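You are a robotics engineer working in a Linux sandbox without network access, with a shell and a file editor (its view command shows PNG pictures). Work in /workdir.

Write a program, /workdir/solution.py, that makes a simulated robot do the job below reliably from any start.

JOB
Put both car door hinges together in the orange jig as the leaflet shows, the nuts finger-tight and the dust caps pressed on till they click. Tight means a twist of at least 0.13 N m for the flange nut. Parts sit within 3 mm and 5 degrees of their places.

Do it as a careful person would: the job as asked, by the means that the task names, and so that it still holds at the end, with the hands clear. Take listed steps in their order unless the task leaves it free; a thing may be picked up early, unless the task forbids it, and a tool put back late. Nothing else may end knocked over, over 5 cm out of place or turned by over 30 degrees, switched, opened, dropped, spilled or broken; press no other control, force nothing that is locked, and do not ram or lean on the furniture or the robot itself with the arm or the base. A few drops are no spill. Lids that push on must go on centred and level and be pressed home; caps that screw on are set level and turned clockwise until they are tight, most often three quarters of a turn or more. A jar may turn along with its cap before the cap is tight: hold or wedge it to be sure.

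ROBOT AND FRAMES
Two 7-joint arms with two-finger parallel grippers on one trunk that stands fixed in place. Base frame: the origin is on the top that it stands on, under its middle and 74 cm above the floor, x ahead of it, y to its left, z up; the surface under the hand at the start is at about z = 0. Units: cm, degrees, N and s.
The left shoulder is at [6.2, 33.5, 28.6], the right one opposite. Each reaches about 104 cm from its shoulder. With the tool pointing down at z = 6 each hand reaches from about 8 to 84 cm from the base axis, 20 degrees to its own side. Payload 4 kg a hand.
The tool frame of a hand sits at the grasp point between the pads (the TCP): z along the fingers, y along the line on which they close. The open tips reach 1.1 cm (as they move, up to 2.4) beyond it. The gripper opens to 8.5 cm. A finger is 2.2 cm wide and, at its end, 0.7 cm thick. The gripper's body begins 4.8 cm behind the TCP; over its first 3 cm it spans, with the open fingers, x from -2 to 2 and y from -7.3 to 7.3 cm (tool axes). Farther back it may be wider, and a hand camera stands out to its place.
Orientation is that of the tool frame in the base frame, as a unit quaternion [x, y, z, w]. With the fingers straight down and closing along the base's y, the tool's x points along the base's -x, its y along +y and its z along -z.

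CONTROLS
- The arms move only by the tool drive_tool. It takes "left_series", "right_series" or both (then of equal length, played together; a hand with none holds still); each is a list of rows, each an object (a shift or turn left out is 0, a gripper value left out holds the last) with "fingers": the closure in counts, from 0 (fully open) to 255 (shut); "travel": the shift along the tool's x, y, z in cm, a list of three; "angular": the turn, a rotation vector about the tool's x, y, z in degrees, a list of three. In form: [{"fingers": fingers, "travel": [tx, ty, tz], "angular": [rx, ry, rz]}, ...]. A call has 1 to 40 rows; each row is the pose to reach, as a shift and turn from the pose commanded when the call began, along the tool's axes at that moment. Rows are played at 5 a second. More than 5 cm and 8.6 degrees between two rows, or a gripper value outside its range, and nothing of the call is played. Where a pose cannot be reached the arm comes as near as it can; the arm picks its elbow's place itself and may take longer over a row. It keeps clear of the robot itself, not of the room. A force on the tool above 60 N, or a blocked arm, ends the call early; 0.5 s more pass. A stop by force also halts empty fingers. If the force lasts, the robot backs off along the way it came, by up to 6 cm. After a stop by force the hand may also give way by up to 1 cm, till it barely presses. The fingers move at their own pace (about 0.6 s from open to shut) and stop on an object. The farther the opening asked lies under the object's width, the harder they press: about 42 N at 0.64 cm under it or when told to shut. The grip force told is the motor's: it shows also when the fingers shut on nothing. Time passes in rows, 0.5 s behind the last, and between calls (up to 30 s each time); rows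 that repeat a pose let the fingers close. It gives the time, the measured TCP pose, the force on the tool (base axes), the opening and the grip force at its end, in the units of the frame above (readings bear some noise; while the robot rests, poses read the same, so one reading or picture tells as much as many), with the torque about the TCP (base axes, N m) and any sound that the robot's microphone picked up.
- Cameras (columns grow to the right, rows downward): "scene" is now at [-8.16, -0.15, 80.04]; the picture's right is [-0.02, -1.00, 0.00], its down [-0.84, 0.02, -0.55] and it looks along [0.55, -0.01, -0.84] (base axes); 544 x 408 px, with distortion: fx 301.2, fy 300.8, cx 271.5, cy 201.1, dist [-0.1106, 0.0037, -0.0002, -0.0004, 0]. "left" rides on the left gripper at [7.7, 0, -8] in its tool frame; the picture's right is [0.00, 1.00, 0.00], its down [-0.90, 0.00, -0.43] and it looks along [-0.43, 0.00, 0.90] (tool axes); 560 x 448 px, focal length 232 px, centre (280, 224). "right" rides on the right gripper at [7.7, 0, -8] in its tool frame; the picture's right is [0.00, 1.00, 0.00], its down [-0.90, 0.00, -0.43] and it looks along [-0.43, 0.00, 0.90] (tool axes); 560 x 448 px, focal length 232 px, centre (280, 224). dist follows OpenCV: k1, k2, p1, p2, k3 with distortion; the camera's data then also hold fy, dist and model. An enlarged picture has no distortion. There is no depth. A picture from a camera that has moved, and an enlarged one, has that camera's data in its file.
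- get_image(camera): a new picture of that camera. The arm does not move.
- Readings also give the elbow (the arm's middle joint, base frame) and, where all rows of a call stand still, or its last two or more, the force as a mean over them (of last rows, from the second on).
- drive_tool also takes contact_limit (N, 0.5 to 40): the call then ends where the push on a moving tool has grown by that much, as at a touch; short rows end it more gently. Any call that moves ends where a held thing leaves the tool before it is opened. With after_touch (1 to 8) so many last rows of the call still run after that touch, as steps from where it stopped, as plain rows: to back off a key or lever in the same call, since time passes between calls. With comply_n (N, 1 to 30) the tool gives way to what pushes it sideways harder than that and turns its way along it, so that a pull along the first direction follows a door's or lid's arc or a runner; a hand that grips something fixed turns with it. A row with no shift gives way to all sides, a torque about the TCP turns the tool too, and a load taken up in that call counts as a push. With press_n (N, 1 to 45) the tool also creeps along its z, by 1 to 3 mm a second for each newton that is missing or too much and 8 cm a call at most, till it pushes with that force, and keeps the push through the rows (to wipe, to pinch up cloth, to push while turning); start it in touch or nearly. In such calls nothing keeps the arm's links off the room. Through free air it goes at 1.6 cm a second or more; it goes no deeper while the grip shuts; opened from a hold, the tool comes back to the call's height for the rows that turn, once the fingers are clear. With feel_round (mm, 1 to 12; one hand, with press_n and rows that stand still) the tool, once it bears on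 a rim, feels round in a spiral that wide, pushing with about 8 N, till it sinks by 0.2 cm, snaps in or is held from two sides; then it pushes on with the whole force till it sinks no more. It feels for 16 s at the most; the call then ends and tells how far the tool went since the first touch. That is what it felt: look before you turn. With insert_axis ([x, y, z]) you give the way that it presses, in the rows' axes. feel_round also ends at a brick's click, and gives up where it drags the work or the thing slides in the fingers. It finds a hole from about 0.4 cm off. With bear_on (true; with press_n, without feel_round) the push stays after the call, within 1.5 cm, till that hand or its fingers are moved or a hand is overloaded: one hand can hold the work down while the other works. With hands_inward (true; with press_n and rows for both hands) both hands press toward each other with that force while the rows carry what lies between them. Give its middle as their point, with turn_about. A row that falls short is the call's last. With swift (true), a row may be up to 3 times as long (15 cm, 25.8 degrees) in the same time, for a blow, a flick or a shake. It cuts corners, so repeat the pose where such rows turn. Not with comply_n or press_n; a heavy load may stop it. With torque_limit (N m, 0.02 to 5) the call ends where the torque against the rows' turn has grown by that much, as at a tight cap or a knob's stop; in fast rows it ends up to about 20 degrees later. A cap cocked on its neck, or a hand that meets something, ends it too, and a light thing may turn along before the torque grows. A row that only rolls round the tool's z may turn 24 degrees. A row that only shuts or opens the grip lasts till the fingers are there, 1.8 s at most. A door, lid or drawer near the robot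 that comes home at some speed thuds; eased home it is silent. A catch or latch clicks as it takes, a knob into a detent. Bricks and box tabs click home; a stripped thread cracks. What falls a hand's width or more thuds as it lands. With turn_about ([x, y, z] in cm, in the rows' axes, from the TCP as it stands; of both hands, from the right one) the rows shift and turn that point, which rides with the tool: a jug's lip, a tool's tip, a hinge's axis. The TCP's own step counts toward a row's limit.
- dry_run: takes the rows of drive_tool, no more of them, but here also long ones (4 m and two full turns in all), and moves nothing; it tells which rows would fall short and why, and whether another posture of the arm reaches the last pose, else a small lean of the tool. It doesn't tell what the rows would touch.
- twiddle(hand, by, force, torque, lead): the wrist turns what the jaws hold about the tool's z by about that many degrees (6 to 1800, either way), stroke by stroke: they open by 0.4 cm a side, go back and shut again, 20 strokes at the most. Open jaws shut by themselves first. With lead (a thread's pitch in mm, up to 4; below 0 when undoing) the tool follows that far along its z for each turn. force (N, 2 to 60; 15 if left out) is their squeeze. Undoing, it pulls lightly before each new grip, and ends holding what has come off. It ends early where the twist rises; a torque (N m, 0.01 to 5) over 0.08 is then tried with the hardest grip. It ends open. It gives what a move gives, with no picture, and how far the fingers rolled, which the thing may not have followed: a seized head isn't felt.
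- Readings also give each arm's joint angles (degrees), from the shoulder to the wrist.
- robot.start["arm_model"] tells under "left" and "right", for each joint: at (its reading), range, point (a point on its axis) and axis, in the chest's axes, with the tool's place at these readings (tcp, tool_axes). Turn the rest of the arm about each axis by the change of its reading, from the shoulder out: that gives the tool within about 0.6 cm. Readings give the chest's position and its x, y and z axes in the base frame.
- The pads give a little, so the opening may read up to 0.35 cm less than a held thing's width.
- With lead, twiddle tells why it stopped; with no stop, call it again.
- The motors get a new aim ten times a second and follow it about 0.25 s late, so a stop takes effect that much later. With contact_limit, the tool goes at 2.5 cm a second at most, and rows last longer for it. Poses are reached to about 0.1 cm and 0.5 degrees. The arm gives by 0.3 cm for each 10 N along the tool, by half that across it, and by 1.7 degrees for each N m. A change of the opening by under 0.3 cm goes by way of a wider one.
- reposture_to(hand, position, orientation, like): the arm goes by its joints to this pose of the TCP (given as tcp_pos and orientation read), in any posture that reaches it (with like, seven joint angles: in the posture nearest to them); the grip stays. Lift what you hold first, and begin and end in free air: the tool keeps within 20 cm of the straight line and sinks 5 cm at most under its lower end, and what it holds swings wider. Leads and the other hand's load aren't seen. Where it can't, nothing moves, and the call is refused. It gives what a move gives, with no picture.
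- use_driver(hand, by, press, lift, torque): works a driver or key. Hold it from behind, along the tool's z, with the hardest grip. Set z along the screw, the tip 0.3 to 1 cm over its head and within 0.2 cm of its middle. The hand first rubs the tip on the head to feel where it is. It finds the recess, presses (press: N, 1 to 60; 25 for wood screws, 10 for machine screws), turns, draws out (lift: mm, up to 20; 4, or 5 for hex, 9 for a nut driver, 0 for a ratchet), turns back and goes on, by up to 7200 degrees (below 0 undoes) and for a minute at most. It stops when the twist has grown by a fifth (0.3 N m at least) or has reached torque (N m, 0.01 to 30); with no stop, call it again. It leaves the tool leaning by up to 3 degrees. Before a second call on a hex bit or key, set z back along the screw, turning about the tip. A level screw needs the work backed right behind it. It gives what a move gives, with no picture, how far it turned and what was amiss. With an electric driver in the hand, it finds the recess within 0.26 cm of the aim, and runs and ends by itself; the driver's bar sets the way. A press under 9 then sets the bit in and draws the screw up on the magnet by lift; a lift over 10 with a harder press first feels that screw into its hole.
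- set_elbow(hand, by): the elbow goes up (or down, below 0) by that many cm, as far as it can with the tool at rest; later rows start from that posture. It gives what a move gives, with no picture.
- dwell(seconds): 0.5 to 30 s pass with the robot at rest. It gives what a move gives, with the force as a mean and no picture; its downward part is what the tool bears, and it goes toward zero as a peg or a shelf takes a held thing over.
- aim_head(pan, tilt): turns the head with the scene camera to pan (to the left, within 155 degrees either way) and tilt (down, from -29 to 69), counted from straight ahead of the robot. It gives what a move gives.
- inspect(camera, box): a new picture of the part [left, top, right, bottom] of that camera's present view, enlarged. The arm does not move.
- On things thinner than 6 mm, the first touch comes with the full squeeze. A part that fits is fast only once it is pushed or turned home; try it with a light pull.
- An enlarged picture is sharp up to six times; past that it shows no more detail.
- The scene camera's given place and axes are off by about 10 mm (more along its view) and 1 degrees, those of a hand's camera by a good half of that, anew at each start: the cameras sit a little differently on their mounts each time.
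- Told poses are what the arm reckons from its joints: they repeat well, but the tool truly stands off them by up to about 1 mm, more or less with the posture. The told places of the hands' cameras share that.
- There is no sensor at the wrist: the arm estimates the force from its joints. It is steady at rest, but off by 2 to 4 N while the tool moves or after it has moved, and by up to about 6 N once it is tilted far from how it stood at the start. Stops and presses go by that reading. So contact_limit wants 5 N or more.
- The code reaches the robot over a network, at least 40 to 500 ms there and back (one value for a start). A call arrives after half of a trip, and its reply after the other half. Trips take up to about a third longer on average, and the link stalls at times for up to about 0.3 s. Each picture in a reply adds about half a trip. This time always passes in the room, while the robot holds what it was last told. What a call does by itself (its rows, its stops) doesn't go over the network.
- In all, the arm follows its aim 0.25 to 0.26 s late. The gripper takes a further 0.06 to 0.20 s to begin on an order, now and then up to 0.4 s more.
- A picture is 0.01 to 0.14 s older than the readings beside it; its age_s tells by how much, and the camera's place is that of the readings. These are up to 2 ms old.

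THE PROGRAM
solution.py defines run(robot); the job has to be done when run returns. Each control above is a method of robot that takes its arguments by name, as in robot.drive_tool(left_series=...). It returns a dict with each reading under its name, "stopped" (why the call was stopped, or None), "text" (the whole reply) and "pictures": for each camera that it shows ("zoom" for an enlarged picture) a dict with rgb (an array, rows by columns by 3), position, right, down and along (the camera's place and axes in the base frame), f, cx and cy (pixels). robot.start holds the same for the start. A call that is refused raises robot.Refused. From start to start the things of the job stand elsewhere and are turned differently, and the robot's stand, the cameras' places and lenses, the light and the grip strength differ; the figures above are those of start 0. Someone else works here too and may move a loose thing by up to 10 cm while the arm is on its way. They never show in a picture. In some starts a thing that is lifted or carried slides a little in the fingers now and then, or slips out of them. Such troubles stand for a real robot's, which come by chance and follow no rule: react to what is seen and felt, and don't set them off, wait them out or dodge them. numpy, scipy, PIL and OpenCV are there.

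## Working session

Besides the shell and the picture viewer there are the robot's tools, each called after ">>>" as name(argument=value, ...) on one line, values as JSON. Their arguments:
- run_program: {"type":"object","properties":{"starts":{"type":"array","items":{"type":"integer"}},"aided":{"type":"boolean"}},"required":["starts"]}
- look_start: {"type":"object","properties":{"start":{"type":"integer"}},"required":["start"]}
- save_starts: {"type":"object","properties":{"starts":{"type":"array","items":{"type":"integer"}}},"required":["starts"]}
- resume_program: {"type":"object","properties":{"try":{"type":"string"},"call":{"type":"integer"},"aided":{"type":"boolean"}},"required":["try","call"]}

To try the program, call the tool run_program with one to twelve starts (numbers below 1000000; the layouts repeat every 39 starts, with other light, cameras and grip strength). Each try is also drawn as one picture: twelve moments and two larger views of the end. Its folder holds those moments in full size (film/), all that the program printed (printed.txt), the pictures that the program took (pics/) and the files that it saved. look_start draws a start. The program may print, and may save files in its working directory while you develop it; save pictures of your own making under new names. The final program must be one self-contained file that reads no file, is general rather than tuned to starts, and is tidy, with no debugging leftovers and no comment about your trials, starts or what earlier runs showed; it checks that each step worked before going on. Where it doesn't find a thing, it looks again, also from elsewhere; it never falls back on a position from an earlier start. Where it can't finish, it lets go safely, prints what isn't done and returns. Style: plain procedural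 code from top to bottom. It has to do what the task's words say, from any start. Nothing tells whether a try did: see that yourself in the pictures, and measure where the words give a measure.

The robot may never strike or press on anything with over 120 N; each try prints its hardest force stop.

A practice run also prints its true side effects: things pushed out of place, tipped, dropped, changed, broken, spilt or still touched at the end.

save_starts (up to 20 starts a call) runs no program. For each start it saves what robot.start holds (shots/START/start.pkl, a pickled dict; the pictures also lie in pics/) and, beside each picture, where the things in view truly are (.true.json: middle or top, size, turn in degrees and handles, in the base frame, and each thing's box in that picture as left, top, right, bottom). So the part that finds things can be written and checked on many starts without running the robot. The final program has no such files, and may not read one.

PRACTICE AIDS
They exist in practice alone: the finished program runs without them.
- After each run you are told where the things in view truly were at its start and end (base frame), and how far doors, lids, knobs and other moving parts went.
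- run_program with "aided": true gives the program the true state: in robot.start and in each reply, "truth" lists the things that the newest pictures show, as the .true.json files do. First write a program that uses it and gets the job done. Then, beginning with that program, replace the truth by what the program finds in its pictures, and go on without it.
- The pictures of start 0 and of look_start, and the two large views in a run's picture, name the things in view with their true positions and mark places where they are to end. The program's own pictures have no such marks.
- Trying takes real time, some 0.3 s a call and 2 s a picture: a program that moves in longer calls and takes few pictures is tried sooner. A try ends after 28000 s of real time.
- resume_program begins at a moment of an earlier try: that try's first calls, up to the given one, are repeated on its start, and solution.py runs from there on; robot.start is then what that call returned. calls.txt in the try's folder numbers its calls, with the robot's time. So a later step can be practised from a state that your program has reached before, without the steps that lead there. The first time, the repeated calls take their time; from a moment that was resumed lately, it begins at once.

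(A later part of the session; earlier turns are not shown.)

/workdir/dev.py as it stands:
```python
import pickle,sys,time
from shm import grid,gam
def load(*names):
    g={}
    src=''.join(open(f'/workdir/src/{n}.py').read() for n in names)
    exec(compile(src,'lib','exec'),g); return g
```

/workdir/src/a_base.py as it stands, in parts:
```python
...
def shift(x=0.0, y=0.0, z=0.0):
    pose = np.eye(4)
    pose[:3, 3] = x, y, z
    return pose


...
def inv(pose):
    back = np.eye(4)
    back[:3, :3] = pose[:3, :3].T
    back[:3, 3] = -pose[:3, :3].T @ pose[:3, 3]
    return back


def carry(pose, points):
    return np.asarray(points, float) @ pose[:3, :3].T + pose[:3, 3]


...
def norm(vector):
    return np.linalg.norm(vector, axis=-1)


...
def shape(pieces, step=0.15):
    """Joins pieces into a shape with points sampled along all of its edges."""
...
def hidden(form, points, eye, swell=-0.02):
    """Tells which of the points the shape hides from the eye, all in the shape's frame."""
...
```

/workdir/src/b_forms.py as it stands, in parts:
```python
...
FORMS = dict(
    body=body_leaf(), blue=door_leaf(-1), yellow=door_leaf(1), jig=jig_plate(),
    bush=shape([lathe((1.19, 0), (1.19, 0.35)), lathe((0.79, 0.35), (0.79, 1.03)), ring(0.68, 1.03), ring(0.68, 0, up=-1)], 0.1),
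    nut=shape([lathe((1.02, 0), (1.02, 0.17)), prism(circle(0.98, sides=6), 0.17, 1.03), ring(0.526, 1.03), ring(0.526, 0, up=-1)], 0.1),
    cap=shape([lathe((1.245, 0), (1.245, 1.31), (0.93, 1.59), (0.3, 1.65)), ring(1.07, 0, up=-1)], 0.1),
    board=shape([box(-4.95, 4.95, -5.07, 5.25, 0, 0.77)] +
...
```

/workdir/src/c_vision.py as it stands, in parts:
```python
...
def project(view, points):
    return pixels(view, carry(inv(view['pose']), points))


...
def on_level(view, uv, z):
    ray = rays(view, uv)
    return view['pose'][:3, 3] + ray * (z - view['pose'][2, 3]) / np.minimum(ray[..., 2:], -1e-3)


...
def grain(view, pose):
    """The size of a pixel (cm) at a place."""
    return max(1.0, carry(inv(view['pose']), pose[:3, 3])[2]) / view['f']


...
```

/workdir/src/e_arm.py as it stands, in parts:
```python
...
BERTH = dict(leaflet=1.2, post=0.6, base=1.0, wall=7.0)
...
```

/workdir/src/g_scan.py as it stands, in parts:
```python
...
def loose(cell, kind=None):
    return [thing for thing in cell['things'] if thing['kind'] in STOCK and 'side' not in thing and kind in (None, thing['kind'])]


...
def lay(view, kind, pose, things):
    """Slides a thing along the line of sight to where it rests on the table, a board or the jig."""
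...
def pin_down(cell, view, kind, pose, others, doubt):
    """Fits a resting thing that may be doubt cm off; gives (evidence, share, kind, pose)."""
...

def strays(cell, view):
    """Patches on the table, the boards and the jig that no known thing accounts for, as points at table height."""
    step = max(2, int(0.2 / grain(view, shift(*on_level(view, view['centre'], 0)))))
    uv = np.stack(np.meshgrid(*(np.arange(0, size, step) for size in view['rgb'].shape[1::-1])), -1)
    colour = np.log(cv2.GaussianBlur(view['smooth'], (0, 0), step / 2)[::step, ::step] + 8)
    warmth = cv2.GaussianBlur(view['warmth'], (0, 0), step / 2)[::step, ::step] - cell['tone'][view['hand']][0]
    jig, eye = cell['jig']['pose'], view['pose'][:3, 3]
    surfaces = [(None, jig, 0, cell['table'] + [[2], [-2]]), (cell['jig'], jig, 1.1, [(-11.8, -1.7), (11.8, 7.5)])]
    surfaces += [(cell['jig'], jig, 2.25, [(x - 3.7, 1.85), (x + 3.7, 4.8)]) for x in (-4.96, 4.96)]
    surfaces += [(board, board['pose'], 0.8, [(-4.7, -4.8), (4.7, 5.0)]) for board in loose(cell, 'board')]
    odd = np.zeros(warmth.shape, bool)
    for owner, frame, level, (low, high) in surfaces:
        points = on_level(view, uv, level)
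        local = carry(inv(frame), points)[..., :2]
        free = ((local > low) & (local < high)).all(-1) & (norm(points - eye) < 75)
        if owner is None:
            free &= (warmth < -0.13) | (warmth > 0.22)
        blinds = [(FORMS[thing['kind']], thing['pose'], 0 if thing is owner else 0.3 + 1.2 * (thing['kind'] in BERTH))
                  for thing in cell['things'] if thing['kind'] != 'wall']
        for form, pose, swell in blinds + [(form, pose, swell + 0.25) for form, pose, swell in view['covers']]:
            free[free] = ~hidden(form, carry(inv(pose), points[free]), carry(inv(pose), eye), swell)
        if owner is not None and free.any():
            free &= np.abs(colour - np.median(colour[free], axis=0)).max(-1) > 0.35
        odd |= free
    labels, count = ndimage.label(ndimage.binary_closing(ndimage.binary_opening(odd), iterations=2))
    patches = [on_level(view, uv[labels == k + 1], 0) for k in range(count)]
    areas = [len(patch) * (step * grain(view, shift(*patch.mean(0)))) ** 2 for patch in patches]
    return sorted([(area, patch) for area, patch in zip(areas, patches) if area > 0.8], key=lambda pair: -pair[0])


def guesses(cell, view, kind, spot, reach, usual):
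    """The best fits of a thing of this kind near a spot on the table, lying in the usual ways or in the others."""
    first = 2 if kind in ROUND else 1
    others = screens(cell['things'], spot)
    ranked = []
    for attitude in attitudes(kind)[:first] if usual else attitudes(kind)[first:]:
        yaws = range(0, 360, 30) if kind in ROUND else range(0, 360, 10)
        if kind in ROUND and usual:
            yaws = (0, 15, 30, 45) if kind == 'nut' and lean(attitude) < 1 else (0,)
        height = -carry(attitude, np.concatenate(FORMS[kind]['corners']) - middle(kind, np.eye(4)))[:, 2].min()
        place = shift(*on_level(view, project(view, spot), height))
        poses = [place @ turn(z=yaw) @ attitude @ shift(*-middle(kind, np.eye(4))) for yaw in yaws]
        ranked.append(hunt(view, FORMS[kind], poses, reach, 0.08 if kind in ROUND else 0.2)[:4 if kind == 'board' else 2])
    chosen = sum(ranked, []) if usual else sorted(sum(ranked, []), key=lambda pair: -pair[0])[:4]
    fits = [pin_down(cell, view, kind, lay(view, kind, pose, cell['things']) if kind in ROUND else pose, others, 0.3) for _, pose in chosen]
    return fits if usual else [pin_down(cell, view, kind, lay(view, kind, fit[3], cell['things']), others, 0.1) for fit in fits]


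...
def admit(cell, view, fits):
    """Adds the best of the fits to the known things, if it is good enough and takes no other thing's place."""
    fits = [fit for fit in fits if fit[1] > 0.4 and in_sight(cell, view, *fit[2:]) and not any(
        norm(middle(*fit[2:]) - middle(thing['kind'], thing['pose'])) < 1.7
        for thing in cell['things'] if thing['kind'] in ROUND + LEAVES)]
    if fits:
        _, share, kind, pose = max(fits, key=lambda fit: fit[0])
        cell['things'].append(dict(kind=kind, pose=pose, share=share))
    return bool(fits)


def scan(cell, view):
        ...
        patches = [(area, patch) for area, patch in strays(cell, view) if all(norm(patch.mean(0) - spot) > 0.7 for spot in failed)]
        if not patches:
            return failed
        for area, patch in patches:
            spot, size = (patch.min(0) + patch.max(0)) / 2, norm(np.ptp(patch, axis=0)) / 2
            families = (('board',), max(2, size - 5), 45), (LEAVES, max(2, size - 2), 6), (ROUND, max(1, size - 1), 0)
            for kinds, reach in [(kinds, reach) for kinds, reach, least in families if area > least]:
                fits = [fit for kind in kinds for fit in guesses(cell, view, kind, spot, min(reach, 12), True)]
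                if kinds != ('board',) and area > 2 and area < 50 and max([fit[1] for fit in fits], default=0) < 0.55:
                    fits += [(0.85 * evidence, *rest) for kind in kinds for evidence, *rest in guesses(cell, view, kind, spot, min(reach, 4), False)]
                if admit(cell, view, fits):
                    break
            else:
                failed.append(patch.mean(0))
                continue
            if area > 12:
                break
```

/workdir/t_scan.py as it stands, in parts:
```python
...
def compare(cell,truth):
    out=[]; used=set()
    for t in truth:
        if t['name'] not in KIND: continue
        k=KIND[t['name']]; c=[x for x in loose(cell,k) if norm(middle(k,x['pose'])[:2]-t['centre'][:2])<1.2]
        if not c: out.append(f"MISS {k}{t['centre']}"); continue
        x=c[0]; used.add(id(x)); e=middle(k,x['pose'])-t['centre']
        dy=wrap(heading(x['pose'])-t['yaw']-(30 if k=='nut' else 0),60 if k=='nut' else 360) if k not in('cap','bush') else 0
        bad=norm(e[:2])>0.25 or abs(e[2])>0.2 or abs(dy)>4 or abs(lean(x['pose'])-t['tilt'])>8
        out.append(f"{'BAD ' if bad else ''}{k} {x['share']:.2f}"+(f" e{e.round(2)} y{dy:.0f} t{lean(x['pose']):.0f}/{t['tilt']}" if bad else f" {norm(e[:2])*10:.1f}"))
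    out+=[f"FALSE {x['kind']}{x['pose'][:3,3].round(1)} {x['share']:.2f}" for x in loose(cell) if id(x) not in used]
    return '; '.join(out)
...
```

View /tmp/s60.png

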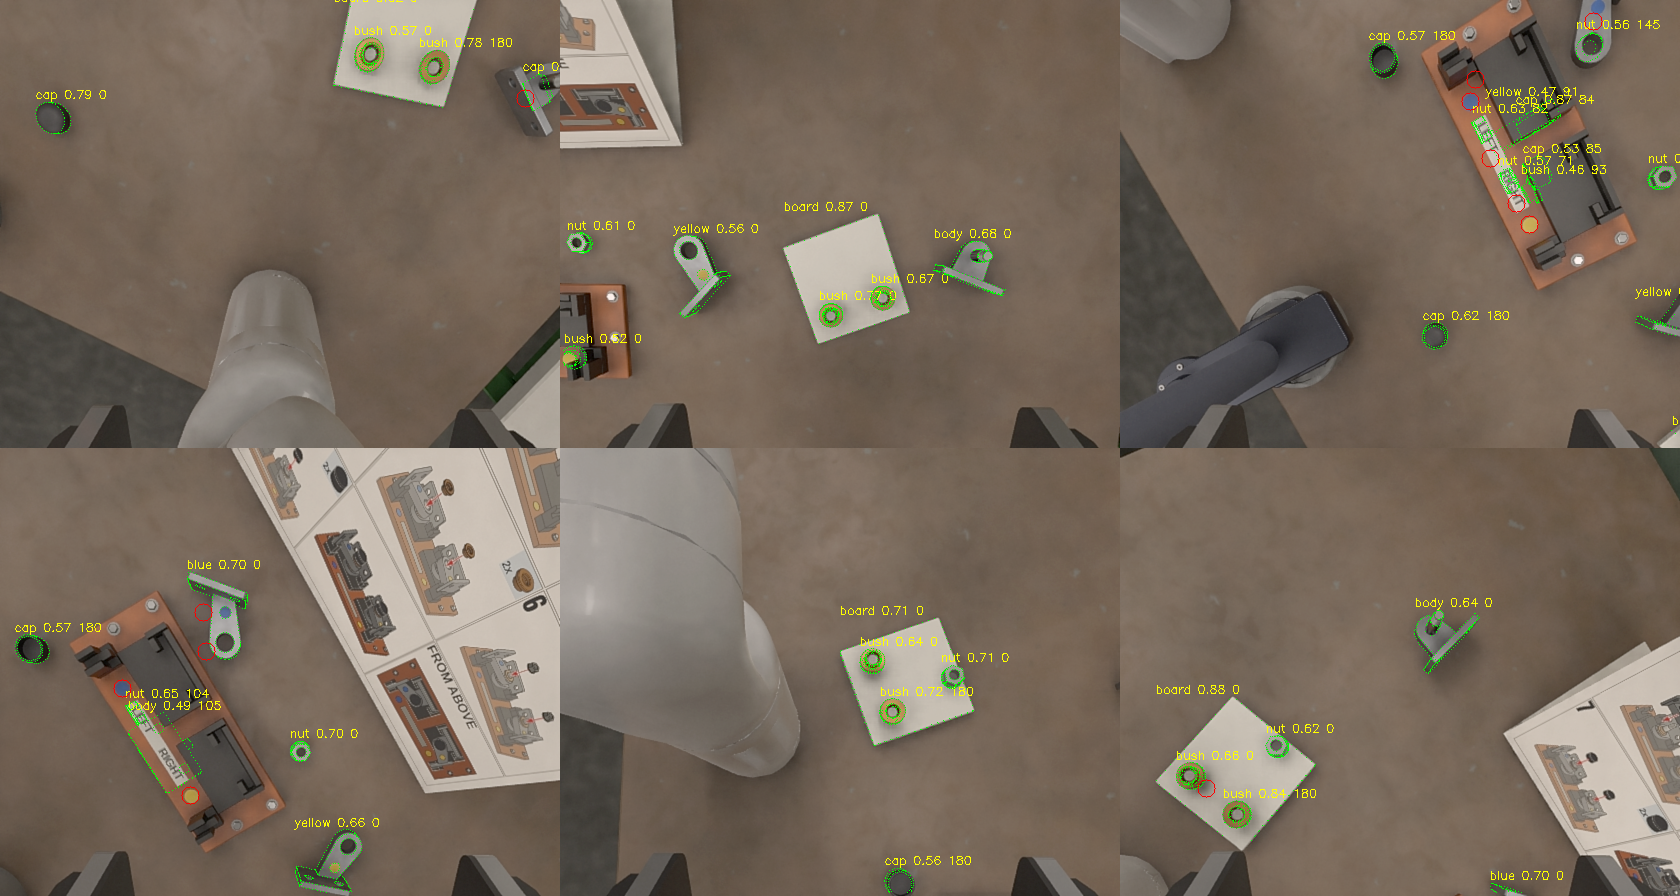

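```bash
cd /workdir && python3 - <<'E'
p='/workdir/src/g_scan.py'; s=open(p).read()
a=s.index("def strays"); b=s.index("def guesses")
s=s[:a]+'''def strays(cell, view):
    """Marks in the view where the table, a board or the jig should show, and where something else does.

    Gives the patches of the latter as (area, points at table height), the largest first."""
    step = max(2, int(0.15 / grain(view, shift(*on_level(view, view['centre'], 0)))))
    uv = np.stack(np.meshgrid(*(np.arange(0, size, step) for size in view['rgb'].shape[1::-1])), -1)
    colour = np.log(cv2.GaussianBlur(view['smooth'], (0, 0), step / 2)[::step, ::step] + 8)
    warmth = cv2.GaussianBlur(view['warmth'], (0, 0), step / 2)[::step, ::step] - cell['tone'][view['hand']][0]
    jig, eye = cell['jig']['pose'], view['pose'][:3, 3]
    surfaces = [(None, jig, 0, cell['table'] + [[2], [-2]]), (cell['jig'], jig, 1.1, [(-11.8, -1.7), (11.8, 7.5)])]
    surfaces += [(cell['jig'], jig, 2.25, [(x - 3.7, 1.85), (x + 3.7, 4.8)]) for x in (-4.96, 4.96)]
    surfaces += [(board, board['pose'], 0.8, [(-4.7, -4.8), (4.7, 5.0)]) for board in loose(cell, 'board')]
    bare, odd = np.zeros((2, *warmth.shape), bool)
    for owner, frame, level, (low, high) in surfaces:
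        points = on_level(view, uv, level)
        local = carry(inv(frame), points)[..., :2]
        free = ((local > low) & (local < high)).all(-1) & (norm(points - eye) < 75)
        if level == 1.1:
            free &= (np.abs(local) > (7.2, 0.95)).any(-1)
        blinds = [(FORMS[thing['kind']], thing['pose'], 0.04 if thing is owner else 0.3 + 1.2 * (thing['kind'] in BERTH))
                  for thing in cell['things'] if thing['kind'] != 'wall']
        for form, pose, swell in blinds + [(form, pose, swell + 0.25) for form, pose, swell in view['covers']]:
            free[free] = ~hidden(form, carry(inv(pose), points[free]), carry(inv(pose), eye), swell - 0.05)
        if owner is None:
            odd |= free & ((warmth < -0.12) | (warmth > 0.22))
        elif free.any():
            odd |= free & (np.abs(colour - np.median(colour[free], axis=0)).max(-1) > 0.3)
        bare |= free
    view['marks'] = step, bare, odd
    labels, count = ndimage.label(ndimage.binary_closing(ndimage.binary_opening(odd), iterations=2))
    patches = [on_level(view, uv[labels == k + 1], 0) for k in range(count)]
    areas = [len(patch) * (step * grain(view, shift(*patch.mean(0)))) ** 2 for patch in patches]
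    return sorted([(area, patch) for area, patch in zip(areas, patches) if area > 0.7], key=lambda pair: -pair[0])


def fill(view, kind, pose):
    """How much of a thing's silhouette is marked as odd, less how much of its close surroundings is."""
    step, bare, odd = view['marks']
    inner = np.zeros(odd.shape, np.uint8)
    for corners in FORMS[kind]['corners']:
        cv2.fillConvexPoly(inner, cv2.convexHull(np.round(project(view, carry(pose, corners)) / step).astype(np.int32)), 1)
    away = ndimage.distance_transform_edt(1 - inner) * step * grain(view, pose)
    inside, around = bare & (inner > 0), bare & (away > 0.25) & (away < 0.7)
    return (odd & inside).sum() / max(inside.sum(), 0.4 * inner.sum(), 1) - (odd & around).sum() / max(around.sum(), 1)


'''+s[b:]
s=s.replace("""    fits = [fit for fit in fits if fit[1] > 0.4 and in_sight""","""    fits = [fit for fit in fits if fit[1] > 0.38 and in_sight""")
s=s.replace("""    return fits if usual else [pin_down(cell, view, kind, lay(view, kind, fit[3], cell['things']), others, 0.1) for fit in fits]
""","""    if not usual:
        fits = [pin_down(cell, view, kind, lay(view, kind, fit[3], cell['things']), others, 0.1) for fit in fits]
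    fills = [fill(view, kind, fit[3]) for fit in fits]
    return [(evidence * full * (1 if usual else 0.8), *rest) for (evidence, *rest), full in zip(fits, fills) if full > 0.4]
""")
s=s.replace("""                if kinds != ('board',) and area > 2 and area < 50 and max([fit[1] for fit in fits], default=0) < 0.55:
                    fits += [(0.85 * evidence, *rest) for kind in kinds for evidence, *rest in guesses(cell, view, kind, spot, min(reach, 4), False)]
""","""                if 'board' not in kinds and 2 < area < 50 and grain(view, shift(*spot)) < 0.07 and max([fit[1] for fit in fits], default=0) < 0.55:
                    fits += [fit for kind in kinds for fit in guesses(cell, view, kind, spot, min(reach, 4), False)]
""")
open(p,'w').write(s)
p='/workdir/t_scan.py'; s=open(p).read()
s=s.replace("        bad=norm","        tl=180-t['tilt'] if k=='bush' else t['tilt']\n        bad=norm").replace("-t['tilt'])>8","-tl)>8").replace("/{t['tilt']}","/{tl}")
open(p,'w').write(s)
E
python3 t_scan.py c 60 67
```

```text
60 SURVEY body 0.64 1.0; blue 0.70 1.2; bush 0.66 1.1; bush 0.84 0.4; body 0.68 1.4; yellow 0.66 0.3; bush 0.77 0.1; BAD bush 0.67 e[-0.13 -0.11  0.07] y0 t0/180; BAD nut 0.62 e[-0.06 -0.1  -0.01] y-6 t0/0; cap 0.56 2.4; nut 0.70 0.8; BAD cap 0.62 e[-0.02  0.02  0.02] y0 t180/0; board 0.87 0.9; board 0.88 0.6
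60 body 0.61 0.8; blue 0.56 1.2; bush 0.70 0.8; bush 0.69 1.1; body 0.58 1.5; yellow 0.49 0.6; bush 0.73 0.3; bush 0.72 1.0; nut 0.57 2.0; cap 0.66 0.4; nut 0.70 0.9; cap 0.73 0.7; board 0.89 1.0; board 0.89 1.2 [3.5, 6.0, 6.1, 5.8, 3.8, 5.3, 0.8, 2.3, 1.9, 2.6, 1.5, 1.3, 1.5, 0.7, 1.8, 0.7]
67 SURVEY body 0.61 0.9; blue 0.58 1.1; bush 0.53 0.1; bush 0.68 1.6; body 0.59 0.1; yellow 0.62 0.8; bush 0.62 0.4; BAD bush 0.59 e[-0.08  0.12  0.07] y0 t0/180; BAD nut 0.46 e[-0.32 -0.19 -0.48] y18 t0/47; BAD cap 0.58 e[0.03 0.09 0.03] y0 t180/0; BAD nut 0.52 e[-0.17 -0.42  0.02] y-5 t0/0; BAD cap 0.60 e[-0.02  0.06  0.02] y0 t180/0; board 0.57 1.0; board 0.66 0.0
67 body 0.50 0.6; blue 0.49 0.7; bush 0.61 0.8; bush 0.65 0.3; body 0.63 1.2; yellow 0.67 1.1; bush 0.64 0.8; bush 0.68 0.8; MISS nut[24.6, 12.9, 1.0]; cap 0.60 1.0; nut 0.56 0.8; cap 0.66 0.6; board 0.78 1.2; board 0.74 0.9 [3.5, 3.9, 6.7, 4.8, 4.3, 3.6, 1.8, 2.3, 0.7, 2.3, 1.4, 2.6, 1.4, 1.5, 1.3, 0.9]
```

```bash
cd /workdir && (python3 t_scan.py c 39 40 43 26 > /tmp/o1 & python3 t_scan.py c 45 49 75 > /tmp/o2; wait; cat /tmp/o1 /tmp/o2)
```

```text
39 SURVEY body 0.73 0.8; blue 0.70 1.0; BAD bush 0.87 e[-0.06 -0.1   0.07] y0 t180/0; bush 0.69 0.9; body 0.68 0.9; yellow 0.63 0.5; bush 0.65 0.6; bush 0.87 0.6; BAD nut 0.69 e[-0.08 -0.07  0.02] y-5 t0/0; cap 0.87 1.2; nut 0.71 0.8; cap 0.92 1.0; board 0.53 1.0; board 0.89 0.7
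39 body 0.67 0.3; blue 0.65 0.8; bush 0.70 0.8; bush 0.88 0.1; body 0.62 0.3; yellow 0.61 0.4; bush 0.78 0.3; bush 0.93 0.6; nut 0.76 1.4; cap 0.90 1.4; nut 0.77 0.4; cap 0.82 1.1; board 0.94 0.4; board 0.89 0.7 [10.1, 16.8, 21.0, 16.0, 9.9, 14.9, 4.8, 2.5, 3.3, 4.1, 6.2, 4.5, 3.4, 2.5, 2.5, 2.0]
40 SURVEY body 0.66 0.4; blue 0.66 0.8; bush 0.71 1.8; bush 0.85 1.0; body 0.61 2.0; yellow 0.76 1.3; bush 0.68 0.7; bush 0.76 1.2; nut 0.62 0.4; BAD cap 0.60 e[ 0.08 -0.13  0.05] y0 t180/0; BAD nut 0.58 e[ 0.   -0.1   0.01] y5 t0/0; cap 0.88 1.9; board 0.74 2.1; board 0.90 1.3
40 body 0.66 0.7; blue 0.64 1.6; bush 0.77 1.8; bush 0.70 1.1; body 0.72 1.9; yellow 0.61 1.8; bush 0.78 1.9; bush 0.59 1.0; nut 0.76 0.9; MISS cap[25.5, -0.7, 1.8]; nut 0.73 1.4; cap 0.77 2.1; board 0.87 1.4; board 0.95 1.1 [4.8, 16.5, 14.4, 16.5, 9.1, 13.8, 5.6, 6.0, 7.5, 6.7, 5.3, 4.4, 2.0, 3.2, 3.2, 3.0]
43 SURVEY body 0.70 0.7; blue 0.72 0.7; bush 0.69 0.6; bush 0.85 0.3; body 0.70 0.5; yellow 0.66 0.2; bush 0.64 0.6; bush 0.76 1.1; nut 0.72 0.6; BAD cap 0.60 e[ 0.03  0.07 -0.  ] y0 t180/0; MISS nut[6.9, -22.9, 0.5]; BAD cap 0.61 e[ 0.02 -0.08  0.02] y0 t180/0; board 0.68 0.9; board 0.88 0.2
43 body 0.69 0.7; blue 0.57 0.5; bush 0.83 0.5; bush 0.88 1.1; body 0.65 1.1; yellow 0.54 1.1; bush 0.71 0.6; bush 0.62 1.2; nut 0.75 0.2; cap 0.82 0.5; nut 0.64 1.1; cap 0.80 1.5; board 0.83 0.5; board 0.92 1.1; FALSE bush[21.8 12.2  2.8] 0.54 [16.8, 13.4, 13.5, 7.2, 18.6, 5.4, 7.8, 6.5, 4.4, 9.0, 2.7, 1.4, 1.9, 1.0, 1.4]
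26 SURVEY body 0.53 1.9; blue 0.58 1.3; bush 0.61 0.9; bush 0.65 1.1; BAD body 0.66 e[-0.03  0.31  0.01] y-1 t0/0; yellow 0.71 1.9; bush 0.66 2.2; nut 0.54 0.7; BAD cap 0.59 e[ 0.    0.04 -0.01] y0 t180/0; BAD nut 0.63 e[0.06 0.15 0.02] y7 t0/0; BAD cap 0.67 e[-0.17  0.32 -0.47] y0 t0/33; board 0.83 1.7; board 0.72 1.4; BAD bush 0.68 e[-0.01  0.26  0.07] y0 t180/180
26 body 0.62 2.5; blue 0.50 2.3; bush 0.64 2.2; BAD bush 0.62 e[-0.24  0.16  0.07] y0 t180/180; body 0.49 1.5; yellow 0.58 1.9; bush 0.63 1.6; BAD nut 0.65 e[-0.22  0.16  0.02] y-0 t0/0; cap 0.83 1.7; nut 0.71 1.8; cap 0.74 2.2; board 0.83 2.1; board 0.85 0.6; bush 0.63 2.0; FALSE bush[28.1 -5.7  2.2] 0.39; FALSE bush[28.1 -8.3  2.2] 0.41 [4.5, 4.4, 6.1, 6.9, 3.6, 3.5, 2.2, 0.7, 3.1, 2.2, 8.4, 1.8, 1.7, 3.3, 3.9, 1.0]
45 SURVEY body 0.64 2.0; blue 0.67 0.9; bush 0.69 1.3; bush 0.75 1.4; body 0.72 0.9; yellow 0.62 0.6; bush 0.75 1.5; BAD bush 0.69 e[-0.05 -0.15  0.07] y0 t0/180; nut 0.68 1.4; BAD cap 0.63 e[-0.08 -0.08  0.02] y0 t180/0; BAD nut 0.60 e[-0.09 -0.12  0.01] y-7 t0/0; BAD cap 0.66 e[ 0.1  -0.14  0.02] y0 t180/0; board 0.75 0.7; board 0.87 1.6
45 body 0.73 0.9; blue 0.51 0.6; bush 0.79 0.3; bush 0.91 0.2; body 0.69 0.3; yellow 0.62 1.2; bush 0.74 0.9; bush 0.77 1.6; nut 0.77 1.4; cap 0.84 0.9; nut 0.79 1.7; cap 0.69 1.4; board 0.92 0.2; board 0.88 0.5 [20.4, 14.6, 9.7, 14.3, 12.0, 6.8, 3.7, 4.1, 5.6, 3.6, 4.0, 3.8, 3.7, 3.0, 2.4, 2.2]
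49 SURVEY body 0.65 1.8; blue 0.56 0.6; bush 0.62 1.2; bush 0.63 0.9; body 0.72 0.9; yellow 0.70 1.4; bush 0.68 1.5; bush 0.72 1.0; BAD nut 0.60 e[ 0.06 -0.08  0.01] y-5 t0/0; cap 0.81 0.8; BAD nut 0.66 e[-0.08 -0.06  0.01] y4 t0/0; cap 0.79 0.6; board 0.70 1.4; board 0.75 0.9
49 body 0.53 2.3; blue 0.58 1.1; bush 0.74 1.6; bush 0.78 1.8; body 0.68 1.7; yellow 0.60 2.1; bush 0.73 1.9; bush 0.87 1.6; nut 0.73 1.9; cap 0.74 1.1; nut 0.66 2.2; cap 0.61 1.8; board 0.86 1.7; board 0.85 1.1 [9.4, 15.9, 9.6, 14.9, 18.4, 11.6, 5.5, 5.1, 3.1, 6.9, 4.2, 5.4, 4.6, 5.5, 2.8, 3.0]
75 SURVEY body 0.66 1.4; blue 0.58 1.6; bush 0.59 2.1; bush 0.72 1.6; body 0.56 1.9; yellow 0.67 1.6; bush 0.65 1.6; bush 0.67 2.1; nut 0.77 2.2; BAD cap 0.66 e[0.12 0.17 0.02] y0 t180/0; nut 0.70 1.9; BAD cap 0.60 e[0.18 0.15 0.02] y0 t180/0; board 0.57 1.9; board 0.85 2.2
75 body 0.62 2.0; blue 0.52 1.5; BAD bush 0.75 e[0.11 0.25 0.07] y0 t0/0; bush 0.76 2.0; body 0.51 0.9; yellow 0.56 1.9; bush 0.77 0.6; bush 0.83 1.5; nut 0.92 2.4; cap 0.78 1.7; nut 0.71 1.2; cap 0.71 1.2; board 0.91 0.6; BAD board 0.70 e[ 0.12  0.25 -0.05] y0 t0/0 [12.3, 16.3, 17.8, 15.2, 9.7, 6.5, 5.2, 3.5, 2.8, 1.8, 7.0, 2.4, 2.0, 4.3, 4.5]
```

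View /tmp/c67.png

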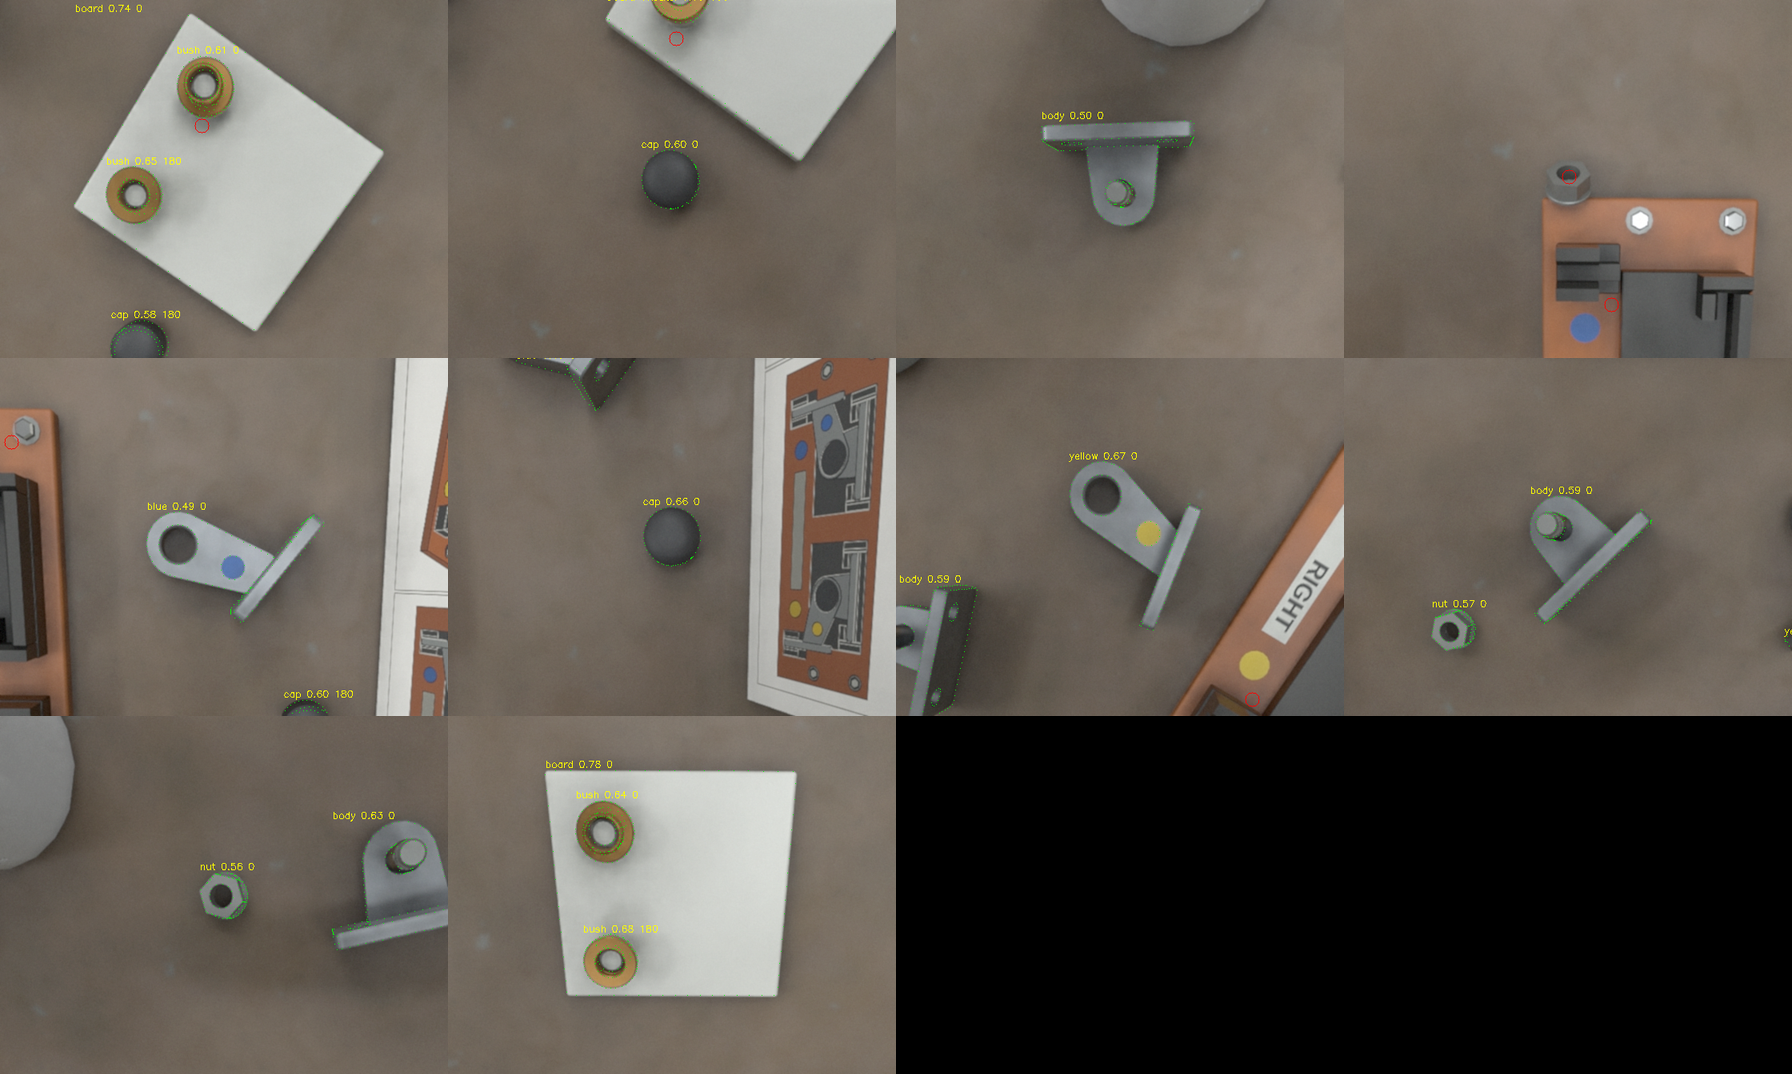

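```bash
cd /workdir && export OMP_NUM_THREADS=1 OPENBLAS_NUM_THREADS=1 && python3 - <<'E'
from PIL import Image
W=Image.new('RGB',(448*4,358))
def cell(f,k): 
    im=Image.open(f); return im.crop((448*(k%4),358*(k//4),448*(k%4+1),358*(k//4+1)))
W.paste(cell('/tmp/c40.png',3),(0,0)); W.paste(cell('/tmp/c26.png',4),(448,0)); W.paste(cell('/tmp/c43.png',2),(896,0)); W.paste(cell('/tmp/c43.png',3),(1344,0))
W.save('/tmp/m.png')
E
python3 -m cProfile -s tottime t_scan.py s 40 | head -30
```

```text
40 body 0.66 0.4; blue 0.66 0.8; bush 0.71 1.8; bush 0.85 1.0; body 0.61 2.0; yellow 0.76 1.3; bush 0.68 0.7; bush 0.76 1.2; nut 0.62 0.4; BAD cap 0.60 e[ 0.08 -0.13  0.05] y0 t180/0; BAD nut 0.58 e[ 0.   -0.1   0.01] y5 t0/0; cap 0.88 1.9; board 0.74 2.1; board 0.90 1.3 [2.6, 8.2, 6.1, 6.5, 3.1, 4.6]
         2010091 function calls (1991471 primitive calls) in 33.769 seconds

   Ordered by: internal time

   ncalls  tottime  percall  cumtime  percall filename:lineno(function)
     9117   17.567    0.002   26.185    0.003 lib:116(hidden)
   121564    9.164    0.000    9.164    0.000 {method 'reduce' of 'numpy.ufunc' objects}
       27    1.115    0.041    1.115    0.041 {method 'encode' of 'ImagingEncoder' objects}
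       16    0.971    0.061   25.579    1.599 lib:776(strays)
    33555    0.577    0.000    0.589    0.000 lib:36(carry)
     1436    0.255    0.000    3.279    0.002 lib:242(outline)
      560    0.201    0.000    0.413    0.001 lib:260(edge_strength)
    24958    0.177    0.000    0.285    0.000 lib:29(inv)
       86    0.161    0.002    1.337    0.016 lib:353(hunt)
       36    0.146    0.004    0.324    0.009 lib:102(shape)
     1270    0.137    0.000    0.161    0.000 lib:222(rays)
    10249    0.132    0.000    0.132    0.000 lib:213(pixels)
     3500    0.125    0.000    0.125    0.000 {remap}
    20754    0.124    0.000    0.352    0.000 _linalg.py:2623(norm)
    42808    0.116    0.000    0.162    0.000 _twodim_base_impl.py:176(eye)
      121    0.114    0.001    0.114    0.001 {built-in method scipy.ndimage._nd_image.euclidean_feature_transform}
     1270    0.094    0.000    0.256    0.000 lib:227(on_level)
        9    0.092    0.010    0.241    0.027 lib:339(edge_maps)
       86    0.088    0.001    0.089    0.001 _arraypad_impl.py:85(_pad_simple)
      182    0.080    0.000    0.231    0.001 lib:62(solid)
      140    0.077    0.001    2.746    0.020 lib:283(settle)
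    95/92    0.068    0.001    0.072    0.001 {built-in method _imp.create_dynamic}
      110    0.068    0.001    0.068    0.001 {GaussianBlur}
      528    0.062    0.000    0.062    0.000 {built-in method marshal.loads}
```

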